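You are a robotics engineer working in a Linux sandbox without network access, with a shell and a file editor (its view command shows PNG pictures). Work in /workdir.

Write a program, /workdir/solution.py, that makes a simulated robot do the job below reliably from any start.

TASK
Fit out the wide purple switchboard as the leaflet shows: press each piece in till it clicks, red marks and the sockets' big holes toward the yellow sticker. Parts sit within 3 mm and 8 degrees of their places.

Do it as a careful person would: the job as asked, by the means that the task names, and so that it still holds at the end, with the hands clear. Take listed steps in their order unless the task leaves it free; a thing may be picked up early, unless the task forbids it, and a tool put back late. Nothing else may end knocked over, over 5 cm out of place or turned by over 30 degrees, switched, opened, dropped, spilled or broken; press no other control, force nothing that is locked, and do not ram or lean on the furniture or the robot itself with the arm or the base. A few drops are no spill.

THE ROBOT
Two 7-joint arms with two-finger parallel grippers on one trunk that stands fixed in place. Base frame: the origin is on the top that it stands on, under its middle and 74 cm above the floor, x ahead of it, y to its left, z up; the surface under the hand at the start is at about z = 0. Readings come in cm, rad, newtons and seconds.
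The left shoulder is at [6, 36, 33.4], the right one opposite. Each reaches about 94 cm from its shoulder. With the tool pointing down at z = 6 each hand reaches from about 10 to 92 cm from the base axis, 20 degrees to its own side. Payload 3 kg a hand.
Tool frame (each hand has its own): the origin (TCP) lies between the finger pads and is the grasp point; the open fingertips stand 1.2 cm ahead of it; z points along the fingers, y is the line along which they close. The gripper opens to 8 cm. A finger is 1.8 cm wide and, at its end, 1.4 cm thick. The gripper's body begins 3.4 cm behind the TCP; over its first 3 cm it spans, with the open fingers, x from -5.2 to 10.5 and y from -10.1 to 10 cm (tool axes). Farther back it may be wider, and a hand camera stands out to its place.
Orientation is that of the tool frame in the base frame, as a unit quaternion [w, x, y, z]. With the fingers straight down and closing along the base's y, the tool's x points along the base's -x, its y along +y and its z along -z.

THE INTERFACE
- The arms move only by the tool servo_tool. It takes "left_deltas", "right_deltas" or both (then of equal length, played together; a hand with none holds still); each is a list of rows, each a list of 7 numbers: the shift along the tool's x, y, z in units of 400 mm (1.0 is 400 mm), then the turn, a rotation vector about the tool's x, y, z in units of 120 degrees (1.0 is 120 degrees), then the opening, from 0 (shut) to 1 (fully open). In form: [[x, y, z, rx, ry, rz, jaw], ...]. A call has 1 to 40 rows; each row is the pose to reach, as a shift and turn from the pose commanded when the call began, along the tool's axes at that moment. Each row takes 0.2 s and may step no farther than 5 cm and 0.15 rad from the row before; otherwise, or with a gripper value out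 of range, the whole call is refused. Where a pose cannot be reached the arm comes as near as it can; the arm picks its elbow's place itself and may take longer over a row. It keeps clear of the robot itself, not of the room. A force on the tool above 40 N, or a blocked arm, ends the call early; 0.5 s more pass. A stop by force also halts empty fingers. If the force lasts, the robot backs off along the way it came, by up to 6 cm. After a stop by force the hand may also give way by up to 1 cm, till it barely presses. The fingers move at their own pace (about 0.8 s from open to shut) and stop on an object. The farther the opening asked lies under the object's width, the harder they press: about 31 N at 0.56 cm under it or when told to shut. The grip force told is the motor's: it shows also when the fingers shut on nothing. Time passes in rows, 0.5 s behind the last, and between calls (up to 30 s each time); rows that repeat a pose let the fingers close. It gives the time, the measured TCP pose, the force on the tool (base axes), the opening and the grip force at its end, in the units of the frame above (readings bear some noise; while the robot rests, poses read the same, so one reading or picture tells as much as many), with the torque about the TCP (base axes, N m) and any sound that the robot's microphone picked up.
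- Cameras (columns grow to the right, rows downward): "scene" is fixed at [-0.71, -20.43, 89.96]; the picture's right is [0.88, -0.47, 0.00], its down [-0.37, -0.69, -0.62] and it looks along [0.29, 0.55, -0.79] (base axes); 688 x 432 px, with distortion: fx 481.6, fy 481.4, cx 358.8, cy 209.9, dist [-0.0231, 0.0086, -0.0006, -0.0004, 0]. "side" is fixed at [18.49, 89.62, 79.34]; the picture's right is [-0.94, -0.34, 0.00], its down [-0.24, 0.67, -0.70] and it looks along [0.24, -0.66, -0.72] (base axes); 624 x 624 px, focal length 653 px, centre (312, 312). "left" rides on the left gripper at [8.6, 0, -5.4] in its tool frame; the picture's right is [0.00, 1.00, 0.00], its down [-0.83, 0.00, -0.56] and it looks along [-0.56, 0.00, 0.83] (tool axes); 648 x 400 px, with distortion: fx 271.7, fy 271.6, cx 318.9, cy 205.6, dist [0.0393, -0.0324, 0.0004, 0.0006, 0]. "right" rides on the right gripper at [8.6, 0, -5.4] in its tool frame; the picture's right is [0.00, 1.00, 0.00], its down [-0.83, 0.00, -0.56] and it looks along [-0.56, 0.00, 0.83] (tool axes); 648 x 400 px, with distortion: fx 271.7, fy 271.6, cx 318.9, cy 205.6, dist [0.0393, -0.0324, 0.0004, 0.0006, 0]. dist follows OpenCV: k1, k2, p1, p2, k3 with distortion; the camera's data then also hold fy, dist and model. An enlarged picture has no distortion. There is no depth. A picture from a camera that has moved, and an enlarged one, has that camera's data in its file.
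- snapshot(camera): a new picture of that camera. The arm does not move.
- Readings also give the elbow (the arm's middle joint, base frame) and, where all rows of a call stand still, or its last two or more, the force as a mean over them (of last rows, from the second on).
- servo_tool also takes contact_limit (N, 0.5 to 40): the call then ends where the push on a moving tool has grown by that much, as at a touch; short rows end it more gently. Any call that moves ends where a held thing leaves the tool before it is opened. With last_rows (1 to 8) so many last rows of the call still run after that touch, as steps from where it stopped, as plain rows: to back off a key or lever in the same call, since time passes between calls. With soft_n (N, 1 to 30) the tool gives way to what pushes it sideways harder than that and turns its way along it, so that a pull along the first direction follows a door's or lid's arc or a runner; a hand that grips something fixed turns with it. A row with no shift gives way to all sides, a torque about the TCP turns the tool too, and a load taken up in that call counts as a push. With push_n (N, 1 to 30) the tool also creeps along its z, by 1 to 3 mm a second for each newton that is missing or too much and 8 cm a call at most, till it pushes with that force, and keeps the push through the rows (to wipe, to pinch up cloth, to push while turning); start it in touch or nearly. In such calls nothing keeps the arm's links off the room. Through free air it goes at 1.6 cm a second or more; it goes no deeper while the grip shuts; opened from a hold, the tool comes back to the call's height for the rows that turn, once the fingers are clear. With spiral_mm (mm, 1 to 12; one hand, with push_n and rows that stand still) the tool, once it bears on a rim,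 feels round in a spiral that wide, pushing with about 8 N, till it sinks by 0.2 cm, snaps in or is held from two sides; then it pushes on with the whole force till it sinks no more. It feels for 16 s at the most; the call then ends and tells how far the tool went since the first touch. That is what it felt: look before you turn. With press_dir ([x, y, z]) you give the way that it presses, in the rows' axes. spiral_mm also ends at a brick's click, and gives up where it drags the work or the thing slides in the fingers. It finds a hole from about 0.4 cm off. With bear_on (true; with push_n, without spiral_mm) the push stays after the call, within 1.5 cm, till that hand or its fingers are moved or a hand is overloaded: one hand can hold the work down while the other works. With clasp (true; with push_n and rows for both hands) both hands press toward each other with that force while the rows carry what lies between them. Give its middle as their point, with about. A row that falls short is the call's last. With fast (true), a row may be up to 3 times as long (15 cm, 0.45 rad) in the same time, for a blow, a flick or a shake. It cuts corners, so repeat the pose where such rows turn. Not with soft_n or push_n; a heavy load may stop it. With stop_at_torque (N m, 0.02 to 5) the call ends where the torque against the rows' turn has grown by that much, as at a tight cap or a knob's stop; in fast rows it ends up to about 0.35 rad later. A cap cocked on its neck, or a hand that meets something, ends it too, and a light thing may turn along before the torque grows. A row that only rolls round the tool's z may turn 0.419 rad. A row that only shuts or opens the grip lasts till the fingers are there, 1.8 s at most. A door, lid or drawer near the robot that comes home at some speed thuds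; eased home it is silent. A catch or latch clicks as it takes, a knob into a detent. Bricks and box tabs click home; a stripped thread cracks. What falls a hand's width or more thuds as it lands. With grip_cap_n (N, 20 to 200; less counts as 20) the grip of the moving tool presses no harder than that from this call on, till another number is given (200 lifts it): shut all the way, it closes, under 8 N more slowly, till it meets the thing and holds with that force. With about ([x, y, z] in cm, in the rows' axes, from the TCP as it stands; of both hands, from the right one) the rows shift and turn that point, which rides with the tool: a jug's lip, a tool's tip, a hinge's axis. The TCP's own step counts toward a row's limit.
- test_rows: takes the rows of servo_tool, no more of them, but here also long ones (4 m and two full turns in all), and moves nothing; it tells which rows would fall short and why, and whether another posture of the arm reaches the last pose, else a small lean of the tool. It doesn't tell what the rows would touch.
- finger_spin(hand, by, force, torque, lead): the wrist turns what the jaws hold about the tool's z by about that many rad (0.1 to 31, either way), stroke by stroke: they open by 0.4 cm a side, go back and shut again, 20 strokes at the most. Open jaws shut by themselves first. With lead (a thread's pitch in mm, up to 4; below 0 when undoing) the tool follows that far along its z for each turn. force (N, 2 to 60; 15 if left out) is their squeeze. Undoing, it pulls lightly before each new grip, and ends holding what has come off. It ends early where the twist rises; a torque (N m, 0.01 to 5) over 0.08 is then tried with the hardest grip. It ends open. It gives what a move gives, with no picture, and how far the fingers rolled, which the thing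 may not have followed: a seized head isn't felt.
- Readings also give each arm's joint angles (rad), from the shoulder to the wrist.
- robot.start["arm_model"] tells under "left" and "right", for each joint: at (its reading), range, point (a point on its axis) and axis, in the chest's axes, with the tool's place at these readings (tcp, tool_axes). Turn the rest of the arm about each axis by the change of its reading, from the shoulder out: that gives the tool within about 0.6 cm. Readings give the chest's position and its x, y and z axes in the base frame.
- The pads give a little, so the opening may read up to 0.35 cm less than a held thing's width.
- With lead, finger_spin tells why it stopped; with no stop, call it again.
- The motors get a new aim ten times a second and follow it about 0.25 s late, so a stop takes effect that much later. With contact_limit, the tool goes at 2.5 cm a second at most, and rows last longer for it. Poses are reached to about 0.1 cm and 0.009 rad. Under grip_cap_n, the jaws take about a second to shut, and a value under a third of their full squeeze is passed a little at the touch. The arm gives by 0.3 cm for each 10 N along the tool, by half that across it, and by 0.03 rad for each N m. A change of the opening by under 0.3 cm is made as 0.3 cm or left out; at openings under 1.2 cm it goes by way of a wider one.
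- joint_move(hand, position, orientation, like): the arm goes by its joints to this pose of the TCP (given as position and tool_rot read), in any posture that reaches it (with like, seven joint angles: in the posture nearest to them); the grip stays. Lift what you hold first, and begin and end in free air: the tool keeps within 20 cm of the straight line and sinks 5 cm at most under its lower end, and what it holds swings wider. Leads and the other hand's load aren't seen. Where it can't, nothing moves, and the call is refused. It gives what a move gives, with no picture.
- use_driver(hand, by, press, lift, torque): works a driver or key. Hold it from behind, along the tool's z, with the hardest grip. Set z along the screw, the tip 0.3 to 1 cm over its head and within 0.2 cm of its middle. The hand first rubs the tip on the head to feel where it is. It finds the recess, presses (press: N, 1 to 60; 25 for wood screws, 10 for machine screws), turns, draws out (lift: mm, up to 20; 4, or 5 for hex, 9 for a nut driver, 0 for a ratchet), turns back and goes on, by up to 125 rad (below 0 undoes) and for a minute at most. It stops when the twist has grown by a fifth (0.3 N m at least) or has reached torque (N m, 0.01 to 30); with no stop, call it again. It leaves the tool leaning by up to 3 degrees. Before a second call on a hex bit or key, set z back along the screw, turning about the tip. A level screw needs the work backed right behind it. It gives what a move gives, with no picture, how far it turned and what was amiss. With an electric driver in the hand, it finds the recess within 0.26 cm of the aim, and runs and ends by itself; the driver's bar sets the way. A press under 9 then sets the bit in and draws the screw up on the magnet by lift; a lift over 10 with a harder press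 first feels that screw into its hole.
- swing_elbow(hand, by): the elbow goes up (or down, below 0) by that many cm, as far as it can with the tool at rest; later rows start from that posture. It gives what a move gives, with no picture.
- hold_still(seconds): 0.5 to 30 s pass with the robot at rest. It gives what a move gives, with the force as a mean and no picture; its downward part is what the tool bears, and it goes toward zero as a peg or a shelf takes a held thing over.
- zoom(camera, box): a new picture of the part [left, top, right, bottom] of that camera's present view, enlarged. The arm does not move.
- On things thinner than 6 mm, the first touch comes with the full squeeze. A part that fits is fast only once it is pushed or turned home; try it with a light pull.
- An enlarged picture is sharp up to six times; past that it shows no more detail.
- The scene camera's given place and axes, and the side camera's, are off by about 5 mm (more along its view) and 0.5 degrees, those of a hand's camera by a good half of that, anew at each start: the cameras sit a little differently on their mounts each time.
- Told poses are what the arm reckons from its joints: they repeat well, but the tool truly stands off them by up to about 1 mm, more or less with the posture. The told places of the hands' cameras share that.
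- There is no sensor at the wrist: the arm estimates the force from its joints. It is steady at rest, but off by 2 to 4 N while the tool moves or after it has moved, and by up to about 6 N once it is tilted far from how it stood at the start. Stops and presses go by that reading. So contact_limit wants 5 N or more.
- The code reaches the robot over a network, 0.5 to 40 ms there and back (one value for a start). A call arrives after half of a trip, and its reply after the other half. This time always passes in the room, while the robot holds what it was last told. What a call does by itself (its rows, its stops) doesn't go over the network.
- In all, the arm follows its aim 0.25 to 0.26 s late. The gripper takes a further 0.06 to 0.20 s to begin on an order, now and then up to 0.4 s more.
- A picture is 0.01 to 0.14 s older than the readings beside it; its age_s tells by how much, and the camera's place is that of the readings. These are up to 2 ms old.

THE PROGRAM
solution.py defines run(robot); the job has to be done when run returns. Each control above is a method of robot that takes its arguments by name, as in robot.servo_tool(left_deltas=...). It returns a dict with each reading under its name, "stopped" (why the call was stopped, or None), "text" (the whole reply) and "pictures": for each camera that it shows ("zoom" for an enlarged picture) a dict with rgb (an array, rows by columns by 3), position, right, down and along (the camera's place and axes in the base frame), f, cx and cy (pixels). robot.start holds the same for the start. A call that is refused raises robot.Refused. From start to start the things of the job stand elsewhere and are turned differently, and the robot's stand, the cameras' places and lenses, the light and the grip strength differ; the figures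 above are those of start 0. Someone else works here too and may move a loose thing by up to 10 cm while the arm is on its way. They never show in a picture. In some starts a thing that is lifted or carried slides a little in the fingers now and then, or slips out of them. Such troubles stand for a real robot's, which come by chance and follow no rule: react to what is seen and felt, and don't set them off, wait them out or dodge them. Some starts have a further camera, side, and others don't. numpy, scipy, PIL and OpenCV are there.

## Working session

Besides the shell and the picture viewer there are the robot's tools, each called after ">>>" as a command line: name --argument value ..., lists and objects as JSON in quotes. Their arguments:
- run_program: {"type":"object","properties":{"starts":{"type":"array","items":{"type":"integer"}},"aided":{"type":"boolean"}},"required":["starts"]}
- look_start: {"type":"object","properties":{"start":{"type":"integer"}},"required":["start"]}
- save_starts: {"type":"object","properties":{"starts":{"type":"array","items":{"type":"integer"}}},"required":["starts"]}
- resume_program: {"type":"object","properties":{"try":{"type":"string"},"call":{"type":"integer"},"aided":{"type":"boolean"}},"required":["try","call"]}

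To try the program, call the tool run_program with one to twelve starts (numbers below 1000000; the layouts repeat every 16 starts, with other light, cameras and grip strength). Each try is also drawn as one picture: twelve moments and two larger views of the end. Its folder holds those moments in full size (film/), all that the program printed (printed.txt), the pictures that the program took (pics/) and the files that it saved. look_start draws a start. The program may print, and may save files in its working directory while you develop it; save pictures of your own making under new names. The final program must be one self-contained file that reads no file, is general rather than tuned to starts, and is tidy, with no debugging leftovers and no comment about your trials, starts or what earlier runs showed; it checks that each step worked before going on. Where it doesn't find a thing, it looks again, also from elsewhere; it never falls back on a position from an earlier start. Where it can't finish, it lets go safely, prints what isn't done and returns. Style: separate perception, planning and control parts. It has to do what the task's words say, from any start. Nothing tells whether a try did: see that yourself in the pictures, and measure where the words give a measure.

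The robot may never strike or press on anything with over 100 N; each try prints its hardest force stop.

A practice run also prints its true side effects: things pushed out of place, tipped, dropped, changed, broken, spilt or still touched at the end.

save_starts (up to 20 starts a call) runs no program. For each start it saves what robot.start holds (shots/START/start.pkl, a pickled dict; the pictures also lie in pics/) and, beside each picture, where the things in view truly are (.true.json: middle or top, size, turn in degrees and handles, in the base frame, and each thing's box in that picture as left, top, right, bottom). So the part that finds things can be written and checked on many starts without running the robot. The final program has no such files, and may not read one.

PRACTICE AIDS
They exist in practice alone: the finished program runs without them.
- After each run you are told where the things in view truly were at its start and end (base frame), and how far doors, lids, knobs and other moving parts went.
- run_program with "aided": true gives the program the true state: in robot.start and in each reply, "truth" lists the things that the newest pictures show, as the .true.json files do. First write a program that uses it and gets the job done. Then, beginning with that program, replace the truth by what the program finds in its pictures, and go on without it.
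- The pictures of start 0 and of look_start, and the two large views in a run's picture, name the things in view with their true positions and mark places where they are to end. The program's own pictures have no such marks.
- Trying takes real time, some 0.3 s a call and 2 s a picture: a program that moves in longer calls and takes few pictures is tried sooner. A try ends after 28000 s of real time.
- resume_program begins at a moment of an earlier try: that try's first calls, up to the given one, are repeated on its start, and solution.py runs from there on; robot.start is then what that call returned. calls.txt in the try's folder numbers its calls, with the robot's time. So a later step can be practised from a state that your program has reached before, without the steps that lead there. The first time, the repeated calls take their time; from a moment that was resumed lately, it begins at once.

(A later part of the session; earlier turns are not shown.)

```bash
cd /workdir; cat src/e_find.py
```

```text
# ======================================================================================================
# Perception: finding the things
# ======================================================================================================

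def camera_mount(view, opening):
    """The mount that puts the fingers' pads where the view shows them, or None."""
    tool, pads, axes = view.told @ inverse(CAMERA), pad_shape(opening), view.told[:3, :3]
    frames = [pose(depth * axes[:, 2]) @ tool for depth in span(1.8, 0.2)]
    fits = [refine(pads, frame, [view], [1] * 3 + [0.004] * 3, (0.25, 0.15, 0.08, 0.04, 0.04), prior=tool)
            for frame in sweep(pads, frames, grid(span(1.2, 0.1), span(1.2, 0.1), [0]) @ axes.T, [view], 0.1)]
    fit = max(fits, key=lambda fit: fit.seen)
    return inverse(view.told) @ tool @ inverse(fit.frame) @ view.frame if fit.support > 0.75 else None


def ramp(value, zero, one):
    return np.clip((value - zero) / (one - zero), 0, 1)


def hue(rgb, tint):
    """How much of the tint the colours have, whatever their brightness."""
    return rgb @ (tint - tint.mean()).astype(np.float32) / (rgb.mean(-1) + 10)


def visible(points, view, screens):
    seen = view.shows(points)
    for frame, boxes in screens:
        seen &= ~hidden(points, view.eye, frame, boxes, 0.1).any(1)
    return seen


def colours(points, views, screens):
    return np.concatenate([view.colour(points)[visible(points, view, screens)] for view in views])


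def likeness(kind, frame, views, screens=()):
    """0 to 1: how well the worst of the kind's spots has its colour; of the red ones, which may glare, the best."""
    found = {name: colours(carry(frame, spots), views, screens) for name, spots in kind.spots.items()}
    if not all(map(len, found.values())):
        return 0.0
    white = np.percentile(found["pale"], 80, axis=0) + 1 if "pale" in found else np.full(3, 150.0)
    worst = ramp(abs(hue(white, BLUE)), 0.7, 0.45) * ramp(abs(hue(white, PURPLE)), 0.3, 0.2)
    for name, rgb in found.items():
        rgb = 150 * rgb / white
        red, blue, light = hue(rgb, RED), hue(rgb, BLUE), rgb.mean(1) / 150
        grey = ramp(abs(red), 0.45, 0.25)
        marked = ramp(red, 0.1, 0.45)
        scores = {"red": 0.8 * marked.max() + 0.2 * marked.mean(), "blue": ramp(blue, 0.2, 0.6), "dark": grey * ramp(light, 0.95, 0.6),
                  "grey": grey, "pale": np.minimum(ramp(light, 0.35, 0.75), ramp(abs(red), 0.3, 0.1))}
        worst = min(worst, scores[name].min())
    return float(worst)


def stands_out(kind, frame, views, screens):
    """0 to 1: whether the face differs from what lies round it, on every side that shows but one."""
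    if kind is KNOB:
        return 1.0
    steps, half = [], np.r_[kind.size, 0] / 2
    for out in (X, Y, -X, -Y):
        rim = Z * kind.top + half * out + span(0.6, 0.3)[:, None] * half * np.cross(Z, out)
        inside, outside = (colours(carry(frame, rim + offset * out), views, screens) for offset in (-0.22, 1.0))
        if len(inside) and len(outside):
            inside, outside = np.median(inside, axis=0), np.median(outside, axis=0)
            steps.append((inside - outside) @ (BLUE if kind is FUSE else PALE) / (inside.mean() + 10))
    scores = ramp(np.sort(steps), 0.03, 0.15)
    return float(scores[1] * (0.6 + 0.4 * scores[0])) if len(steps) > 2 else 0.0


SURE, LIKELY = 0.6, 0.3                     # scores of a part that is found, and of one worth a closer look
LYING = (1, 1, 0.001, 0.001, 0.001, 0.3)    # the doubt in the pose of a thing that stands on a known level


def lookalikes(kind):
    """The kinds with the same outline, this one first."""
    return [kind] + [other for other in KINDS if other is not kind and (other.size, other.top) == (kind.size, kind.top)]


def recognise(kind, frame, views, screens=(), doubt=LYING):
    """The part whose outline is near the frame. Its colours tell whether it is of another kind or turned round."""
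    reaches = (0.4, 0.25, 0.15, 0.1)
    frame = refine(kind.shape, frame, views, doubt, reaches, screens).frame
    options = [(other, frame @ turn) for other in lookalikes(kind) for turn in other.turns()]
    looks = [likeness(*option, views, screens) for option in options]
    kind, frame = options[np.argmax(looks) if max(looks) > looks[0] + 0.1 else 0]
    fit = refine(kind.shape, frame, views, doubt, reaches[1:], screens)
    looks = likeness(kind, fit.frame, views, screens) * stands_out(kind, fit.frame, views, screens)
    outline = fit.support * ramp(fit.seen, 8, 20)
    return Part(kind, fit.frame, outline * looks, outline)


def part_near(kind, frame, views, reach, swing, screens=(), doubt=LYING):
    """The part that lies within reach and swing of where one of this kind is expected."""
    step = max(reach / 10, 0.15)
    frames = [frame @ level((0, 0, 0), yaw) for yaw in span(swing, 10 * DEG)]
    starts = sweep(kind.shape, frames, grid(span(reach, step), span(reach, step), [0]), views, step, screens, keep=3)
    return max((recognise(kind, start, views, screens, doubt) for start in starts), key=lambda part: part.score + part.outline)


def part_in_hand(kind, hold, view, opening):
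    """The fit of the held part, which may have slid along the pads or turned between them."""
    tool = view.told @ inverse(CAMERA)
    axes, screens, expected = tool[:3, :3], [(tool, finger_boxes(opening))], tool @ hold
    doubt = (0.3, 0.015, 0.3, 0.012, 0.05, 0.3 if kind is KNOB else 0.012)
    starts = sweep(kind.silhouette, [expected], grid(span(0.9, 0.1), [0], span(0.7, 0.1)) @ axes.T, [view], 0.1, screens)
    fits = [refine(kind.silhouette, start, [view], doubt, (0.15, 0.1, 0.06, 0.04, 0.04), screens, axes, expected)
            for start in [expected] + starts]
    return max(fits, key=lambda fit: fit.seen * (1 - 0.15 * apart(fit.frame, expected)[0]))


def part_in_place(kind, seat, view, screens):
    """The fit of a part that stands in its place, however deep."""
    doubt = (0.04, 0.04, 1, 0.02, 0.02, 0.2 if kind is KNOB else 0.03)
    return max((refine(kind.body, raised(seat, height), [view], doubt, (0.12, 0.08, 0.04, 0.04), screens)
                for height in np.arange(0, kind.sink, 0.12)), key=lambda fit: fit.support)


def on_the_top(board):
    return level((*board[:2, 3], BOARD_SIZE[2]), yaw_of(board))


def board_near(frame, fitted, views, reach, swing, screens=()):
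    """The fit of the board within reach and swing of the frame."""
    shape, step = assembly(tuple(fitted)), max(reach / 12, 0.2)
    frames = [frame @ level((0, 0, 0), yaw) for yaw in span(swing, 2 * DEG)]
    starts = sweep(shape, frames, grid(span(reach, step), span(reach, step), [0]), views, step, screens, keep=2)
    doubt, reaches = (2, 2, 0.3, 0.008, 0.008, 0.1), [r for r in (0.6, 0.4, 0.2, 0.1, 0.06, 0.04) if r <= 2 * step]
    return max((refine(shape, start, views, doubt, reaches, screens) for start in starts), key=lambda fit: fit.seen)


def board_tracked(frame, fitted, view, screens):
    """The fit of the board, which may have slid a little since the same camera saw it whole."""
    doubt = (0.3, 0.3, 0.04, 0.002, 0.002, 0.02)
    return refine(assembly(tuple(fitted)), frame, [view], doubt, (0.3, 0.2, 0.1, 0.06, 0.04), screens)


class Overhead:
    """The views from one point, laid flat onto a level plane."""
    CORNER, EXTENT = np.array([-8.0, -45.0]), np.array([80, 125])

    def __init__(self, views, height, cell):
        self.eye, self.cell = views[0].eye, cell
        xs, ys = (low + np.arange(0, extent, cell) for low, extent in zip(self.CORNER, self.EXTENT))
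        self.points = grid(xs, ys, [height]).reshape(len(xs), len(ys), 3)
        self.rgb = np.zeros(self.points.shape, np.float32)
        for view in views:
            smooth = cv2.GaussianBlur(view.rgb, (0, 0), 0.4 * cell * view.focal[0] / (self.eye[2] - height))
            inside = view.shows(self.points, 0)
            self.rgb[inside] = view.at(view.project(self.points), smooth)[inside]

    def under(self, point, top, level_height):
        """Where a thing stands on that level if its top, this high over it, shows at the point."""
        return self.eye + (point - self.eye) * (level_height + top - self.eye[2]) / (point[2] - self.eye[2]) - Z * top

    def peaks(self, score, least, spacing):
        reach = 2 * int(spacing / self.cell) + 1
        found = np.argwhere((score >= cv2.dilate(score, np.ones((reach, reach)))) & (score > least))
        return sorted(map(tuple, found), key=lambda index: -score[index])

    def blobs(self, tint, radius, least):
        """Points that have more of the tint than their surroundings."""
        near, far = (cv2.GaussianBlur(hue(self.rgb, tint), (0, 0), r / self.cell) for r in (radius, 5 * radius))
        return [self.points[index] for index in self.peaks(near - far, least, 2)]

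    def rectangles(self, signal, size, least):
        """Middles and yaws of the rectangles of this size in which the signal is higher than round them."""
        side = int(np.hypot(*signal.shape))
        middle = np.array(signal.shape[::-1]) / 2
        smooth = cv2.GaussianBlur(signal, (0, 0), 1)
        best, yaws = np.zeros_like(signal), np.zeros_like(signal)
        for yaw in range(0, 90, 5):
            warp = cv2.getRotationMatrix2D(middle, -yaw, 1)
            warp[:, 2] += side / 2 - middle
            image = cv2.warpAffine(smooth, warp, (side, side))
            slopes = [cv2.Sobel(image, cv2.CV_32F, *order, scale=1 / 8) for order in ((0, 1), (1, 0))]
            steep = cv2.magnitude(*slopes)
            rises = [slope * slope * slope / (steep * steep * (steep + 0.04) + 1e-9) for slope in slopes]
            for quarter in (0, 1):
                rows, columns = np.roll(size, quarter) / self.cell
                lines = cv2.blur(rises[0], (int(0.4 * columns) * 2 + 1, 1)), cv2.blur(rises[1], (1, int(0.4 * rows) * 2 + 1))
                sides = [sign * np.roll(lines[axis], sign * round(length / 2), axis)
                         for axis, length in enumerate((rows, columns)) for sign in (1, -1)]
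                score = sum(sides) / 6 + functools.reduce(np.minimum, sides) / 3
                score = cv2.warpAffine(score, warp, signal.shape[::-1], flags=cv2.WARP_INVERSE_MAP | cv2.INTER_LINEAR)
                yaws[score > best] = (yaw + 90 * quarter) * DEG
                best = np.maximum(best, score)
        return [(self.points[index], yaws[index]) for index in self.peaks(best, least, min(size) / 2)]


def find_board(views, fitted, screens):
    plan = Overhead(views, BOARD_SIZE[2], 0.5)
    fits = [board_near(level(point, yaw + half_turn), fitted, views, 1.5, 4 * DEG, screens)
            for point, yaw in plan.rectangles(hue(plan.rgb, PURPLE), BOARD_SIZE[:2], 0.2)[:2] for half_turn in (0, np.pi)]
    return max((fit for fit in fits if fit.support > 0.5), key=lambda fit: fit.seen, default=None)


def find_leaflets(sights):
    """The poses of the leaflets that stand along the far side of the top."""
    views, screens = [view for views, _ in sights for view in views], [fingers for _, fingers in sights]
    fits, shifts = [], grid(span(12, 0.8), span(8, 0.8), [0])
    for y in range(-64, 100, 16):
        frames = [level((50, y, 0), yaw - np.pi / 2) @ pose(turn=rot(0, LEAFLET_SLOPE)) for yaw in span(9 * DEG, 3 * DEG)]
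        fits += [refine(LEAFLET, frame, views, (3, 3, 0.01, 0.003, 0.003, 0.1), (1.5, 1, 0.8), screens, slack=0.4)
                 for frame in sweep(LEAFLET, frames, shifts, views, 0.8, screens, keep=1)]
    leaflets = []
    for fit in sorted(fits, key=lambda fit: -fit.seen * fit.support):
        if fit.support > 0.55 and fit.seen > 25 and all(apart(fit.frame, other)[0] > 40 for other in leaflets):
            face = carry(fit.frame, grid(span(20, 1), np.arange(1, 32), [0]))
            before = carry(fit.frame, grid(span(20, 1), [0], [0])) - 3 * X
            sheet, ground = (colours(points, views, screens) @ PALE for points in (face, before))
            if len(sheet) and len(ground) and np.median(sheet) > 1.16 * np.median(ground):
                leaflets.append(fit.frame)
    return leaflets


def find_parts(views, screens, height=0.0):
    """The parts that stand on the level of this height. screens are the known things that hide some of it."""
    plan = Overhead(views, height + 1.9, 0.14)
    parts = []

    def showing(point):
        shown = [view for view in views if view.shows(point + span(3, 3)[:, None] * (1, 1, 0), 0).any()]
        return shown if any(visible(point[None], view, screens)[0] for view in shown) else []

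    light = np.log(plan.rgb[..., 1] + 20)
    for kinds in ((BLANK,), (SOCKET, REGULATOR)):
        for (point, yaw), kind in itertools.product(plan.rectangles(light, kinds[0].size, 0.3)[:40], kinds):
            if showing(point):
                frame = level(plan.under(point, kind.top, height), yaw)
                parts.append(recognise(kind, frame, showing(point), screens))
    plates = [part for part in parts if part.score > LIKELY]
    for kind, points, swing in ((KNOB, plan.blobs(RED, 0.2, 0.12), 0), (FUSE, plan.blobs(BLUE, 0.6, 0.2), np.pi / 2)):
        points = [point for point in points if showing(point) and not any(plate.covers(point, 0) for plate in plates)]
        parts += [part_near(kind, pose(plan.under(point, kind.top, height)), showing(point), 1.2, swing, screens)
                  for point in points[:20]]
    return parts


def find_parts_on_board(views, fingers, world):
    return []


def likeliest(parts, kinds):
    """For each of the kinds the best of the parts that does not lie where a better one does."""
    chosen, taken, wanted = [], [], list(kinds)
    for part in sorted(parts, key=lambda part: -part.score):
        if part.score > LIKELY and all(not other.covers(part.frame[:3, 3], 1.0) for other in taken):
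            taken.append(part)
            if part.kind in wanted:
                wanted.remove(part.kind)
                chosen.append(part)
    return chosen


def find_clutter(sights, fixed, world):
    """Points where the strongly coloured things of other jobs may stand: no view shows the bare top behind them."""
    points = grid(np.arange(0, 68), np.arange(-45, 80), (2.5, 4, 5.5))
    views, screens = [view for views, _ in sights for view in views], [fingers for _, fingers in sights]
    known = fixed + world.large_things() + world.small_things()
    around = carry(world.board, grid(span(20, 2), span(14, 2), [-BOARD_SIZE[2]]))
    top = np.median(colours(around, views, known + screens), axis=0) + 1
    coloured, bare = np.zeros((2, len(points)), bool)
    for view in views:
        index = np.flatnonzero(view.shows(points) & ~bare)
        if len(index):
            rgb = view.colour(points[index]) / top
            strong = (np.ptp(rgb, axis=1) > 0.6 * rgb.mean(1) + 0.05) & (rgb[:, 1] < rgb.max(1))
            index, strong = (values[visible(points[index], view, screens)] for values in (index, strong))
            bare[index[~strong]] = True
            index = index[strong]
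            behind = view.eye + (points[index] - view.eye) * view.eye[2] / (view.eye[2] - points[index, 2:])
            explained = [hidden(behind, view.eye, frame, boxes, 1.2).any(1) for frame, boxes in known]
            coloured[index[~np.any(explained, axis=0)]] = True
    return points[coloured & ~bare]
```

```bash
cd /workdir; cat src/f_reach.py src/g_plan.py
```

```text
# ======================================================================================================
# Planning: postures and the room that they need
# ======================================================================================================

class Solids:
    """Boxes in the base frame, from pairs of a frame (or many frames) and the boxes that ride on it."""

    def __init__(self, things):
        turns, centres, halves = [], [], []
        for frames, boxes in things:
            frames = np.reshape(frames, (-1, 4, 4))
            turns.append(np.repeat(frames[:, :3, :3], len(boxes), axis=0))
            centres.append((boxes[:, 0] @ frames[:, :3, :3].transpose(0, 2, 1) + frames[:, None, :3, 3]).reshape(-1, 3))
            halves.append(np.tile(boxes[:, 1], (len(frames), 1)))
        self.turns, self.centres, self.halves = map(np.concatenate, (turns, centres, halves))

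    def distances(self, points):
        """From each point to each box; below zero inside it."""
        local = (points @ self.turns.transpose(1, 0, 2).reshape(3, -1)).reshape(*points.shape[:-1], len(self.centres), 3)
        beyond = abs(local - np.einsum("mi,mij->mj", self.centres, self.turns)) - self.halves
        return np.linalg.norm(np.maximum(beyond, 0), axis=-1) + np.minimum(beyond.max(-1), 0)

    def gap(self, other, limit=4.0):
        """The least room between these boxes and the other's, by separating axes; limit at the most."""
        mine, theirs = np.nonzero(other.distances(self.centres) < np.linalg.norm(self.halves, axis=1)[:, None] + limit)
        if not len(mine):
            return limit
        a, b = self.turns[mine].transpose(0, 2, 1), other.turns[theirs].transpose(0, 2, 1)
        axes = unit(np.concatenate([a, b, np.cross(a[:, :, None], b[:, None]).reshape(-1, 9, 3)], axis=1))
        room = abs(axes @ (self.centres[mine] - other.centres[theirs])[..., None])
        for sides, halves in ((a, self.halves[mine]), (b, other.halves[theirs])):
            room -= abs(axes @ sides.transpose(0, 2, 1)) @ halves[..., None]
        room[np.linalg.norm(axes, axis=-1) < 0.5] = -np.inf
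        return min(limit, room.max(1).min())


class Chain:
    """The kinematics of one arm. A posture is a row of seven joint angles."""

    def __init__(self, start, name):
        model = start["arm_model"][name]
        self.shoulder = np.array(start["chest position"]) + np.array(model["point"][1]) @ np.array(start["chest axes"])
        self.low, self.high = np.array(model["range"]).T
        self.signs = np.where(np.arange(7) % 2, 1, np.sign(model["axis"][0][2]))
        self.link = ARM_BALLS[:, 0].astype(int)

    def forward(self, postures):
        """The tool's poses and the centres of the arm's balls."""
        angles = np.atleast_2d(postures) * self.signs
        turns = [rot(2, np.zeros(len(angles)))]
        for joint in range(7):
            turns.append(turns[-1] @ rot(1 if joint % 2 else 2, angles[:, joint]))
        elbow = turns[3] @ UPPER_ARM
        wrist = elbow + turns[4] @ FOREARM
        tool = wrist + turns[6] @ WRIST
        origins = [0 * elbow] * 4 + [elbow - turns[4] @ UPPER_ARM, wrist - turns[5] @ (UPPER_ARM + FOREARM),
                                     wrist - turns[6] @ (UPPER_ARM + FOREARM),
                                     tool - turns[7] @ (UPPER_ARM + FOREARM + WRIST)]
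        balls = np.einsum("knij,kj->nki", np.array(turns)[self.link], ARM_BALLS[:, 1:4])
        tools = np.tile(np.eye(4), (len(angles), 1, 1))
        tools[:, :3, :3], tools[:, :3, 3] = turns[7], tool + self.shoulder
        return tools, balls + np.array(origins)[self.link].transpose(1, 0, 2) + self.shoulder

    def postures(self, tool):
        """Postures that reach the pose, over the last joint's range in four branches; NaN where there is none."""
        q7 = np.linspace(self.low[6], self.high[6], 145) * self.signs[6]
        sixth = tool[:3, :3] @ rot(2, -q7)
        wrist = tool[:3, 3] - sixth @ WRIST - self.shoulder
        upper, fore = np.linalg.norm(UPPER_ARM), np.linalg.norm(FOREARM)
        found = []
        with np.errstate(invalid="ignore"):
            bend = np.arccos(((wrist ** 2).sum(1) - upper ** 2 - fore ** 2) / (2 * upper * fore))
            q4 = np.arctan2(*UPPER_ARM[::2]) - np.arctan2(*FOREARM[::2]) + bend
            in_fourth, in_sixth = rot(1, -q4) @ UPPER_ARM + FOREARM, np.einsum("nji,nj->ni", sixth, wrist)
            swing = np.arccos(in_fourth[:, 2] / np.hypot(in_sixth[:, 0], in_sixth[:, 2]))
            for wrist_side, shoulder_side in itertools.product((1, -1), (1, -1)):
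                q6 = (wrist_side * swing - np.arctan2(in_sixth[:, 0], in_sixth[:, 2]) + 1.8) % (2 * np.pi) - 1.8
                in_fifth = np.einsum("nij,nj->ni", rot(1, q6), in_sixth) * np.sign(in_fourth[:, :1])
                q5 = -np.arctan2(in_fifth[:, 1], in_fifth[:, 0])
                third = shoulder_side * sixth @ rot(1, -q6) @ rot(2, -q5) @ rot(1, -q4)
                q1, q3 = np.arctan2(third[:, 1, 2], third[:, 0, 2]), np.arctan2(third[:, 2, 1], -third[:, 2, 0])
                q2 = shoulder_side * np.arccos(np.clip(shoulder_side * third[:, 2, 2], -1, 1))
                found.append(np.stack([q1, q2, q3, q4, q5, q6, q7], 1) * self.signs)
        return np.concatenate(found)

    def slack(self, postures):
        """How far the postures keep from the joints' limits."""
        return np.nan_to_num(np.minimum(postures - self.low, self.high - postures).min(-1), nan=-1)

    def folded_up(self, twist):
        """A posture high above the work, pointing ahead; twist turns the shoulder's housings."""
        return np.array([twist, -0.2, -twist, 1.1, 0, 2.2, 0]) * self.signs


OTHER = {"left": "right", "right": "left"}
UNSEEN = Shape().solid((120, 0, 14), (200, 400, 28)).solid((117, 0, 50), (100, 400, 200)).boxes
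WALL = Shape().solid((50, 0, 50), (100, 400, 200)).boxes
HAND = Solids([(np.eye(4), HAND_BOXES)])


class Room:
    """Tells how freely one arm moves while the other stands still."""

    def __init__(self, chains, name, idle_posture, world, without=()):
        self.name, self.chain = name, chains[name]
        other_tool, (self.other_balls,) = chains[OTHER[name]].forward(idle_posture)
        large = [(np.eye(4), FIXTURES), (other_tool, HAND_BOXES)] + world.large_things()
        if world.leaflets:
            large.append((pose(X * max(carry(leaflet, Y * LEAFLET_SIZE[1])[0] for leaflet in world.leaflets)), WALL))
        else:
            large.append((np.eye(4), UNSEEN))
        self.large = Solids([(frame, boxes[:len(FIXTURES)]) for frame, boxes in large])
        self.all = Solids(large + world.small_things(without))

    def hand_gap(self, tools, bulk):
        return Solids([(np.asarray(tools) @ offset, boxes) for offset, boxes in bulk]).gap(self.all)

    def arm_gap(self, postures):
        """For each posture the least room of the links, and that between the hand and the robot."""
        tools, balls = self.chain.forward(postures)
        link, radius = self.chain.link, ARM_BALLS[:, 4]
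        gaps = [(self.large.distances(balls[:, link > 2]).min(-1) - radius[link > 2]).min(-1)]
        other = np.broadcast_to(self.other_balls, balls.shape)
        for mine, those, theirs in ((link > 2, other, link >= 0), (link > 4, balls, link < 3)):
            between = np.linalg.norm(balls[:, mine, None] - those[:, None, theirs], axis=-1)
            gaps.append((between - radius[mine, None] - radius[theirs]).min((1, 2)))
            local = (those[:, theirs] - tools[:, None, :3, 3]) @ tools[:, :3, :3]
            gaps.append((HAND.distances(local).min(-1) - radius[theirs]).min(-1))
        return np.min(gaps, axis=0)

    def best_posture(self, tools, near):
        """A posture for the first pose from which the arm can go on through the others, and its cost."""
        track = []
        for tool in tools:
            postures = self.chain.postures(tool)
            postures = postures[self.chain.slack(postures) > 0.04]
            if not len(postures):
                return None, np.inf
            track.append(postures[cdist(track[-1], postures).argmin(1)] if track else postures[::len(postures) // 30 + 1])
        track = np.array(track)
        stride = abs(np.diff(track, axis=0, prepend=track[:1])).max((0, 2))
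        gap = self.arm_gap(track.reshape(-1, 7)).reshape(len(tools), -1).min(0)
        cost = (4 * np.maximum(0.3 - self.chain.slack(track).min(0), 0) + 0.6 * np.maximum(4 - gap, 0) + stride
                + 0.2 * abs(track[0] - near).max(1) + 0.15 * (track[-1][:, [2, 4]] ** 2).sum(1))
        cost[(gap < 0.5) | (stride > 1)] = np.inf
        return track[0, cost.argmin()], cost.min()

    def free_between(self, start, goal, bulk, hand_margin, arm_margin):
        steps = np.linspace(start, goal, int(abs(goal - start).max() / 0.06) + 2)
        tools = self.chain.forward(steps)[0]
        points = tools[:, :3, 3]
        way = unit(points[-1] - points[0])
        along = np.clip((points - points[0]) @ way, 0, np.linalg.norm(points[-1] - points[0]))
        return (np.linalg.norm(points - points[0] - along[:, None] * way, axis=1).max() < 18
                and points[:, 2].min() > points[[0, -1], 2].min() - 4
                and self.hand_gap(tools, bulk) >= hand_margin and self.arm_gap(steps).min() >= arm_margin)

    def paths(self, start, goal, bulk):
        """Lists of postures that lead to the goal along straight joint moves, the short ones first."""
        hand_margin = min(2.5, self.hand_gap(self.chain.forward([start, goal])[0], bulk) - 0.3)
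        arm_margin = min(2.5, self.arm_gap([start, goal]).min() - 0.3)

        def free(a, b):
            return self.free_between(a, b, bulk, hand_margin, arm_margin)

        if free(start, goal):
            yield [goal]
        random = np.random.default_rng(0)
        vias = start + random.uniform(0, 1, (500, 1)) * (goal - start)
        vias += random.normal(size=vias.shape) * random.uniform(0.05, 0.7, (500, 1))
        vias = vias[self.chain.slack(vias) > 0.06]
        vias = vias[self.arm_gap(vias) > arm_margin + 1]
        from_start, to_goal = [], []
        for via in sorted(vias, key=lambda via: np.linalg.norm(via - start) + np.linalg.norm(via - goal)):
            first, last = free(start, via), free(via, goal)
            if first and last:
                yield [via, goal]
            elif first or last:
                (from_start if first else to_goal).append(via)
        pairs = sorted(itertools.product(from_start, to_goal), key=lambda pair: np.linalg.norm(pair[0] - pair[1]))
        yield from ([*pair, goal] for pair in pairs[:200] if free(*pair))


# ======================================================================================================
# Planning: grasps and transfers
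# ======================================================================================================

HOLD_DEPTH = 0.7       # how far ahead of the TCP the held point lies
HOVER = 3.0            # the length of the straight way in to a stop
TRAVEL_HEIGHT = 14.0
WORK_MIDDLE = np.array([32.0, 5, 0])


@dataclass(eq=False)
class Grasp:
    hold: np.ndarray    # the part's pose in the tool's frame as the fingers come in
    held: np.ndarray    # and once they have squared it
    width: float
    span: float         # the room that it takes between the fingers as they come in
    fits: bool          # whether the part can be set into its place with it
    cost: float


def grasps_of(kind):
    """All grasps across the part, the plain ones first. Leaning and skewed ones are for cramped spots."""
    def hold(yaw, pitch, roll):
        return inverse(pose(Z * kind.grip, downward(yaw * DEG, pitch * DEG) @ rot(0, roll * DEG)) @ pose(-Z * HOLD_DEPTH))

    grasps = []
    yaws, skews = (range(0, 360, 30), (0,)) if kind is KNOB else (range(0, 360, 90), (0, -15, 15, -30, 30))
    for yaw, pitch, roll, skew in itertools.product(yaws, range(-45, 46, 15), (0, -8, 8), skews):
        lengthwise = yaw % 180 == 0
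        width = kind.size[lengthwise]
        room = (width + 1.8 * np.sin(abs(skew) * DEG)) / np.cos(skew * DEG)
        fits = pitch == roll == skew == 0 and (lengthwise or kind.size != NARROW)
        if room < FULL_OPENING - 1.2:
            cost = abs(pitch) / 20 + 3 * bool(roll) + abs(skew) / 4
            grasps.append(Grasp(hold(yaw + skew, pitch, roll), hold(yaw, pitch, 0), width, room, fits, cost))
    return sorted(grasps, key=lambda grasp: grasp.cost)


GRASPS = {kind: grasps_of(kind) for kind in KINDS}


def bulk_of(opening, kind=None, hold=None):
    """The hand and what it holds, as pairs of a pose in the tool's frame and the boxes that ride on it."""
    hand = [(np.eye(4), np.concatenate([HAND_BOXES, finger_boxes(opening)]))]
    return hand + [(hold, kind.shape.boxes)] if kind else hand


def entry_depth(kind, hold):
    """How far the fingers can set the part into its place before they let go."""
    return min(kind.sink, carry(inverse(hold), TIP * Z)[2]) - 0.3


@dataclass
class Stop:
    """A pose to work at. The arm travels to the posture above it, and the hand comes in by way of hover."""
    tool: np.ndarray
    hover: np.ndarray
    above: np.ndarray
    posture: np.ndarray
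    opening: float
    cost: float


@dataclass
class Transfer:
    """One part brought by one hand to a target: its place, or a spot from which it is easier to take."""
    name: str
    part: Part
    grasp: Grasp
    idle: np.ndarray
    pick: Stop
    target: np.ndarray = None
    drop: Stop = None
    place: Place = None

    @property
    def cost(self):
        return self.grasp.cost + self.pick.cost + (self.drop.cost if self.drop else 0)


class Planner:
    """Chooses hand, grasp and postures. It avoids what has failed before."""

    def __init__(self, start, world):
        self.chains = {name: Chain(start, name) for name in OTHER}
        self.world = world
        self.failures = []

    def idle_posture(self, name, point=None):
        """Where the arm waits while the other works at the point: its shoulder's housings turned aside."""
        chain = self.chains[name]
        if point is None or np.linalg.norm((point - chain.shoulder)[:2]) > 30:
            point = WORK_MIDDLE
        return chain.folded_up(np.clip(np.arctan2(*(point - chain.shoulder)[1::-1]), -2, 2))

    def fixed_things(self):
        return [(np.eye(4), FIXTURES[1:4])] + [(pose(chain.shoulder), FOOT) for chain in self.chains.values()]

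    def room(self, name, idle, without=()):
        return Room(self.chains, name, idle, self.world, without)

    def viewpoint(self, point, postures):
        """The hand that best looks straight down from the point, its posture, and that of the other arm."""
        found = []
        for name, yaw in itertools.product(OTHER, np.arange(4) * np.pi / 2):
            idle = self.idle_posture(OTHER[name], point)
            room, turn = self.room(name, idle), downward(yaw, CAMERA_SLANT)
            tool = pose(point - turn @ CAMERA[:3, 3], turn)
            posture, cost = room.best_posture([tool], postures[name])
            if cost < np.inf and room.hand_gap(tool, bulk_of(FULL_OPENING)) > 2.5:
                found.append((cost + 2 * abs(np.sin(yaw)), name, posture, idle))
        return min(found, key=lambda entry: entry[0])[1:] if found else None

    def ways_in(self, room, tool):
        """Pairs of a hover pose and a pose above it, with what they cost."""
        point = tool[:3, 3]
        outward, inward = unit(np.array([point - room.chain.shoulder, WORK_MIDDLE - point]) * (1, 1, 0))
        backs = [Z] if tool[2, 2] < -0.999 else [Z, -tool[:3, 2]]
        for aside, back in itertools.product((0 * Z, 6 * outward, 6 * inward, 12 * inward), backs):
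            hover = pose(HOVER * back) @ tool
            rise = back * (TRAVEL_HEIGHT - hover[2, 3]) / back[2]
            yield hover, pose(rise + aside) @ hover, np.linalg.norm(aside) / 15

    def stop(self, room, kind, hold, frame, openings, near, margin=0.2):
        """How the hand gets to hold the part at this frame, or None."""
        tool, best = frame @ inverse(hold), None
        gaps = [room.hand_gap(tool, bulk_of(opening)) for opening in openings]
        risks = [5 * max(0.4 - gap, 0) + 0.8 * index if gap >= margin else np.inf for index, gap in enumerate(gaps)]
        if min(risks) == np.inf or room.best_posture([tool], near)[1] == np.inf:
            return None
        opening = openings[np.argmin(risks)]
        empty, loaded = bulk_of(opening), bulk_of(opening, kind, hold)
        for hover, above, cost in self.ways_in(room, tool):
            if best and best.cost < cost + 1.5:
                break
            way = [between(hover, above, share) for share in (0, 0.2, 0.4, 0.6, 0.8, 1)]
            if min(room.hand_gap(between(tool, hover, 0.5), empty), room.hand_gap(way, loaded)) >= margin:
                posture, effort = room.best_posture([above, hover, tool], near)
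                cost += effort + 0.5 * max(3 - room.hand_gap(above, loaded), 0)
                if cost < (best.cost if best else np.inf):
                    best = Stop(tool, hover, above, posture, opening, cost)
        if best:
            clutter = Solids([(tool, empty[0][1])]).distances(self.world.clutter).min(initial=9)
            best.cost += min(risks) + 6 * np.clip(1.2 - clutter, 0, 1.2) + 4 * sum(
                name == room.name and np.all(np.less(apart(where, tool), (3, 0.2))) for name, where in self.failures)
        return best

    def pick(self, room, idle, part, grasp, near):
        stop = self.stop(room, part.kind, grasp.hold, part.frame, (grasp.span + 1.2, grasp.span + 0.7), near)
        return stop and Transfer(room.name, part, grasp, idle, stop)

    def picks(self, part, postures, grasps, without=()):
        """The ways to take the part with these grasps, leaving out those far worse than the best."""
        idles = {name: self.idle_posture(OTHER[name], part.frame[:3, 3]) for name in OTHER}
        rooms = [self.room(name, idle, (part, *without)) for name, idle in idles.items()]
        found = []
        for grasp, room in itertools.product(grasps, rooms):
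            if grasp.cost + 0.5 > min((pick.cost for pick in found), default=np.inf):
                break
            pick = self.pick(room, idles[room.name], part, grasp, postures[room.name])
            if pick:
                found.append(pick)
        return sorted(found, key=lambda pick: pick.cost)

    def set_in(self, pick, place):
        """The ways to go on from the pick and set the part into the place."""
        kind, room = place.kind, self.room(pick.name, pick.idle, (pick.part,))
        for half_turns in range(1 if kind.marked else 2):
            target = level(place.point, np.pi * half_turns)
            entered = self.world.board @ raised(target, kind.sink - entry_depth(kind, pick.grasp.hold) + 0.1)
            stop = self.stop(room, kind, pick.grasp.hold, entered, [pick.grasp.width + 0.6], pick.pick.posture, 0)
            if stop:
                yield replace(pick, target=target, drop=stop, place=place)

    def put_down(self, pick, frame):
        """The way to go on from the pick and set the part down on the top, if the hand can."""
        room = self.room(pick.name, pick.idle, (pick.part,))
        stop = self.stop(room, pick.part.kind, pick.grasp.held, frame, [pick.grasp.width + 1], pick.pick.posture)
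        return stop and replace(pick, target=frame, drop=stop)

    def direct(self, part, place, postures):
        grasps = [grasp for grasp in GRASPS[part.kind] if grasp.fits]
        return [way for pick in self.picks(part, postures, grasps) for way in self.set_in(pick, place)]

    def free_spots(self, part):
        """Bare spots on the top between the arms, the roomy and handy ones first."""
        spots = grid(np.arange(18, 46, 3), span(33, 3), [1.0])
        spots = spots[abs(spots[:, 1] - self.world.board[1, 3]) < 32]
        room = Solids(self.world.large_things() + self.world.small_things((part,))).distances(spots).min(-1)
        room = np.minimum(room, cdist(spots[:, :2], self.world.clutter[:, :2]).min(1, initial=99))
        order = np.argsort(0.5 * np.maximum(8 - room, 0) + np.linalg.norm(spots - WORK_MIDDLE, axis=1) / 15)
        chosen = []
        for spot in spots[order][room[order] > 4.2] * (1, 1, 0):
            if all(np.linalg.norm(spot - other) > 5 for other in chosen):
                chosen.append(spot)
        return chosen

    def by_way_of_the_top(self, part, place, postures):
        """The best way to move the part to a spot from which it can go to its place, and the cost of both legs."""
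        picks = self.picks(part, postures, GRASPS[part.kind])[:6]
        best, least, lying = None, np.inf, part.frame
        for count, spot in enumerate(self.free_spots(part)[:10] if picks else []):
            if count >= 2 and best:
                break
            for yaw in yaw_of(self.world.board) + np.arange(8 if part.kind.marked else 4) * np.pi / 4:
                part.frame = level(spot, yaw)
                onward = min((way.cost for way in self.direct(part, place, postures)), default=np.inf)
                for pick, half_turns in itertools.product(picks, range(1 if part.kind.marked else 2)):
                    way = pick.cost + onward + 0.5 < least and self.put_down(pick, level(spot, yaw + np.pi * half_turns))
                    if way and way.cost + onward < least:
                        best, least = way, way.cost + onward
        part.frame = lying
        return best, least

    def clearing(self, part, postures):
        """A transfer that takes away a neighbour which keeps the fingers from the part."""
        near = [other for other in self.world.loose if other is not part and apart(other.frame, part.frame)[0] < 14]
        if self.picks(part, postures, GRASPS[part.kind], near):
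            for other in sorted(near, key=lambda other: apart(other.frame, part.frame)[0]):
                own_place = next(place for place in PLACES[::-1] if place.kind is other.kind)
                way, _ = self.by_way_of_the_top(other, own_place, postures)
                if way:
                    return way
        return None

    def transfer(self, place, postures, working):
        """The next transfer toward filling the place; working is the hand that moved last."""
        parts = [part for part in self.world.loose if part.kind is place.kind]
        ways = [(way, way.cost + (way.name != working)) for part in parts for way in self.direct(part, place, postures)]
        for part in sorted(parts, key=lambda part: np.linalg.norm(part.frame[:3, 3] - WORK_MIDDLE)):
            if min((cost for _, cost in ways), default=np.inf) > 7 and not any(way and not way.place for way, _ in ways):
                way, cost = self.by_way_of_the_top(part, place, postures)
                ways.append((way, cost + 2))
        way = min(ways, key=lambda entry: entry[1], default=(None,))[0]
        return way or next(filter(None, (self.clearing(part, postures) for part in parts)), None)

    def renewed(self, transfer, near):
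        """The same transfer for the world as it is now known, or None if it cannot be done any more."""
        room = self.room(transfer.name, transfer.idle, (transfer.part,))
        pick = self.pick(room, transfer.idle, transfer.part, transfer.grasp, near)
        return pick and self.onward(replace(transfer, pick=pick.pick))

    def onward(self, transfer):
        """The transfer with its second half planned anew, or None."""
        if transfer.place:
            return min(self.set_in(transfer, transfer.place), key=lambda way: way.cost, default=None)
        return self.put_down(transfer, transfer.target)

    def aside(self, transfer):
        """The best way to put the held part down anywhere, or None."""
        frames = [level(spot, yaw) for spot in self.free_spots(transfer.part)[:6] for yaw in np.arange(8) * np.pi / 4]
        ways = (self.put_down(replace(transfer, place=None), frame) for frame in frames)
        return min(filter(None, ways), key=lambda way: way.cost, default=None)
```

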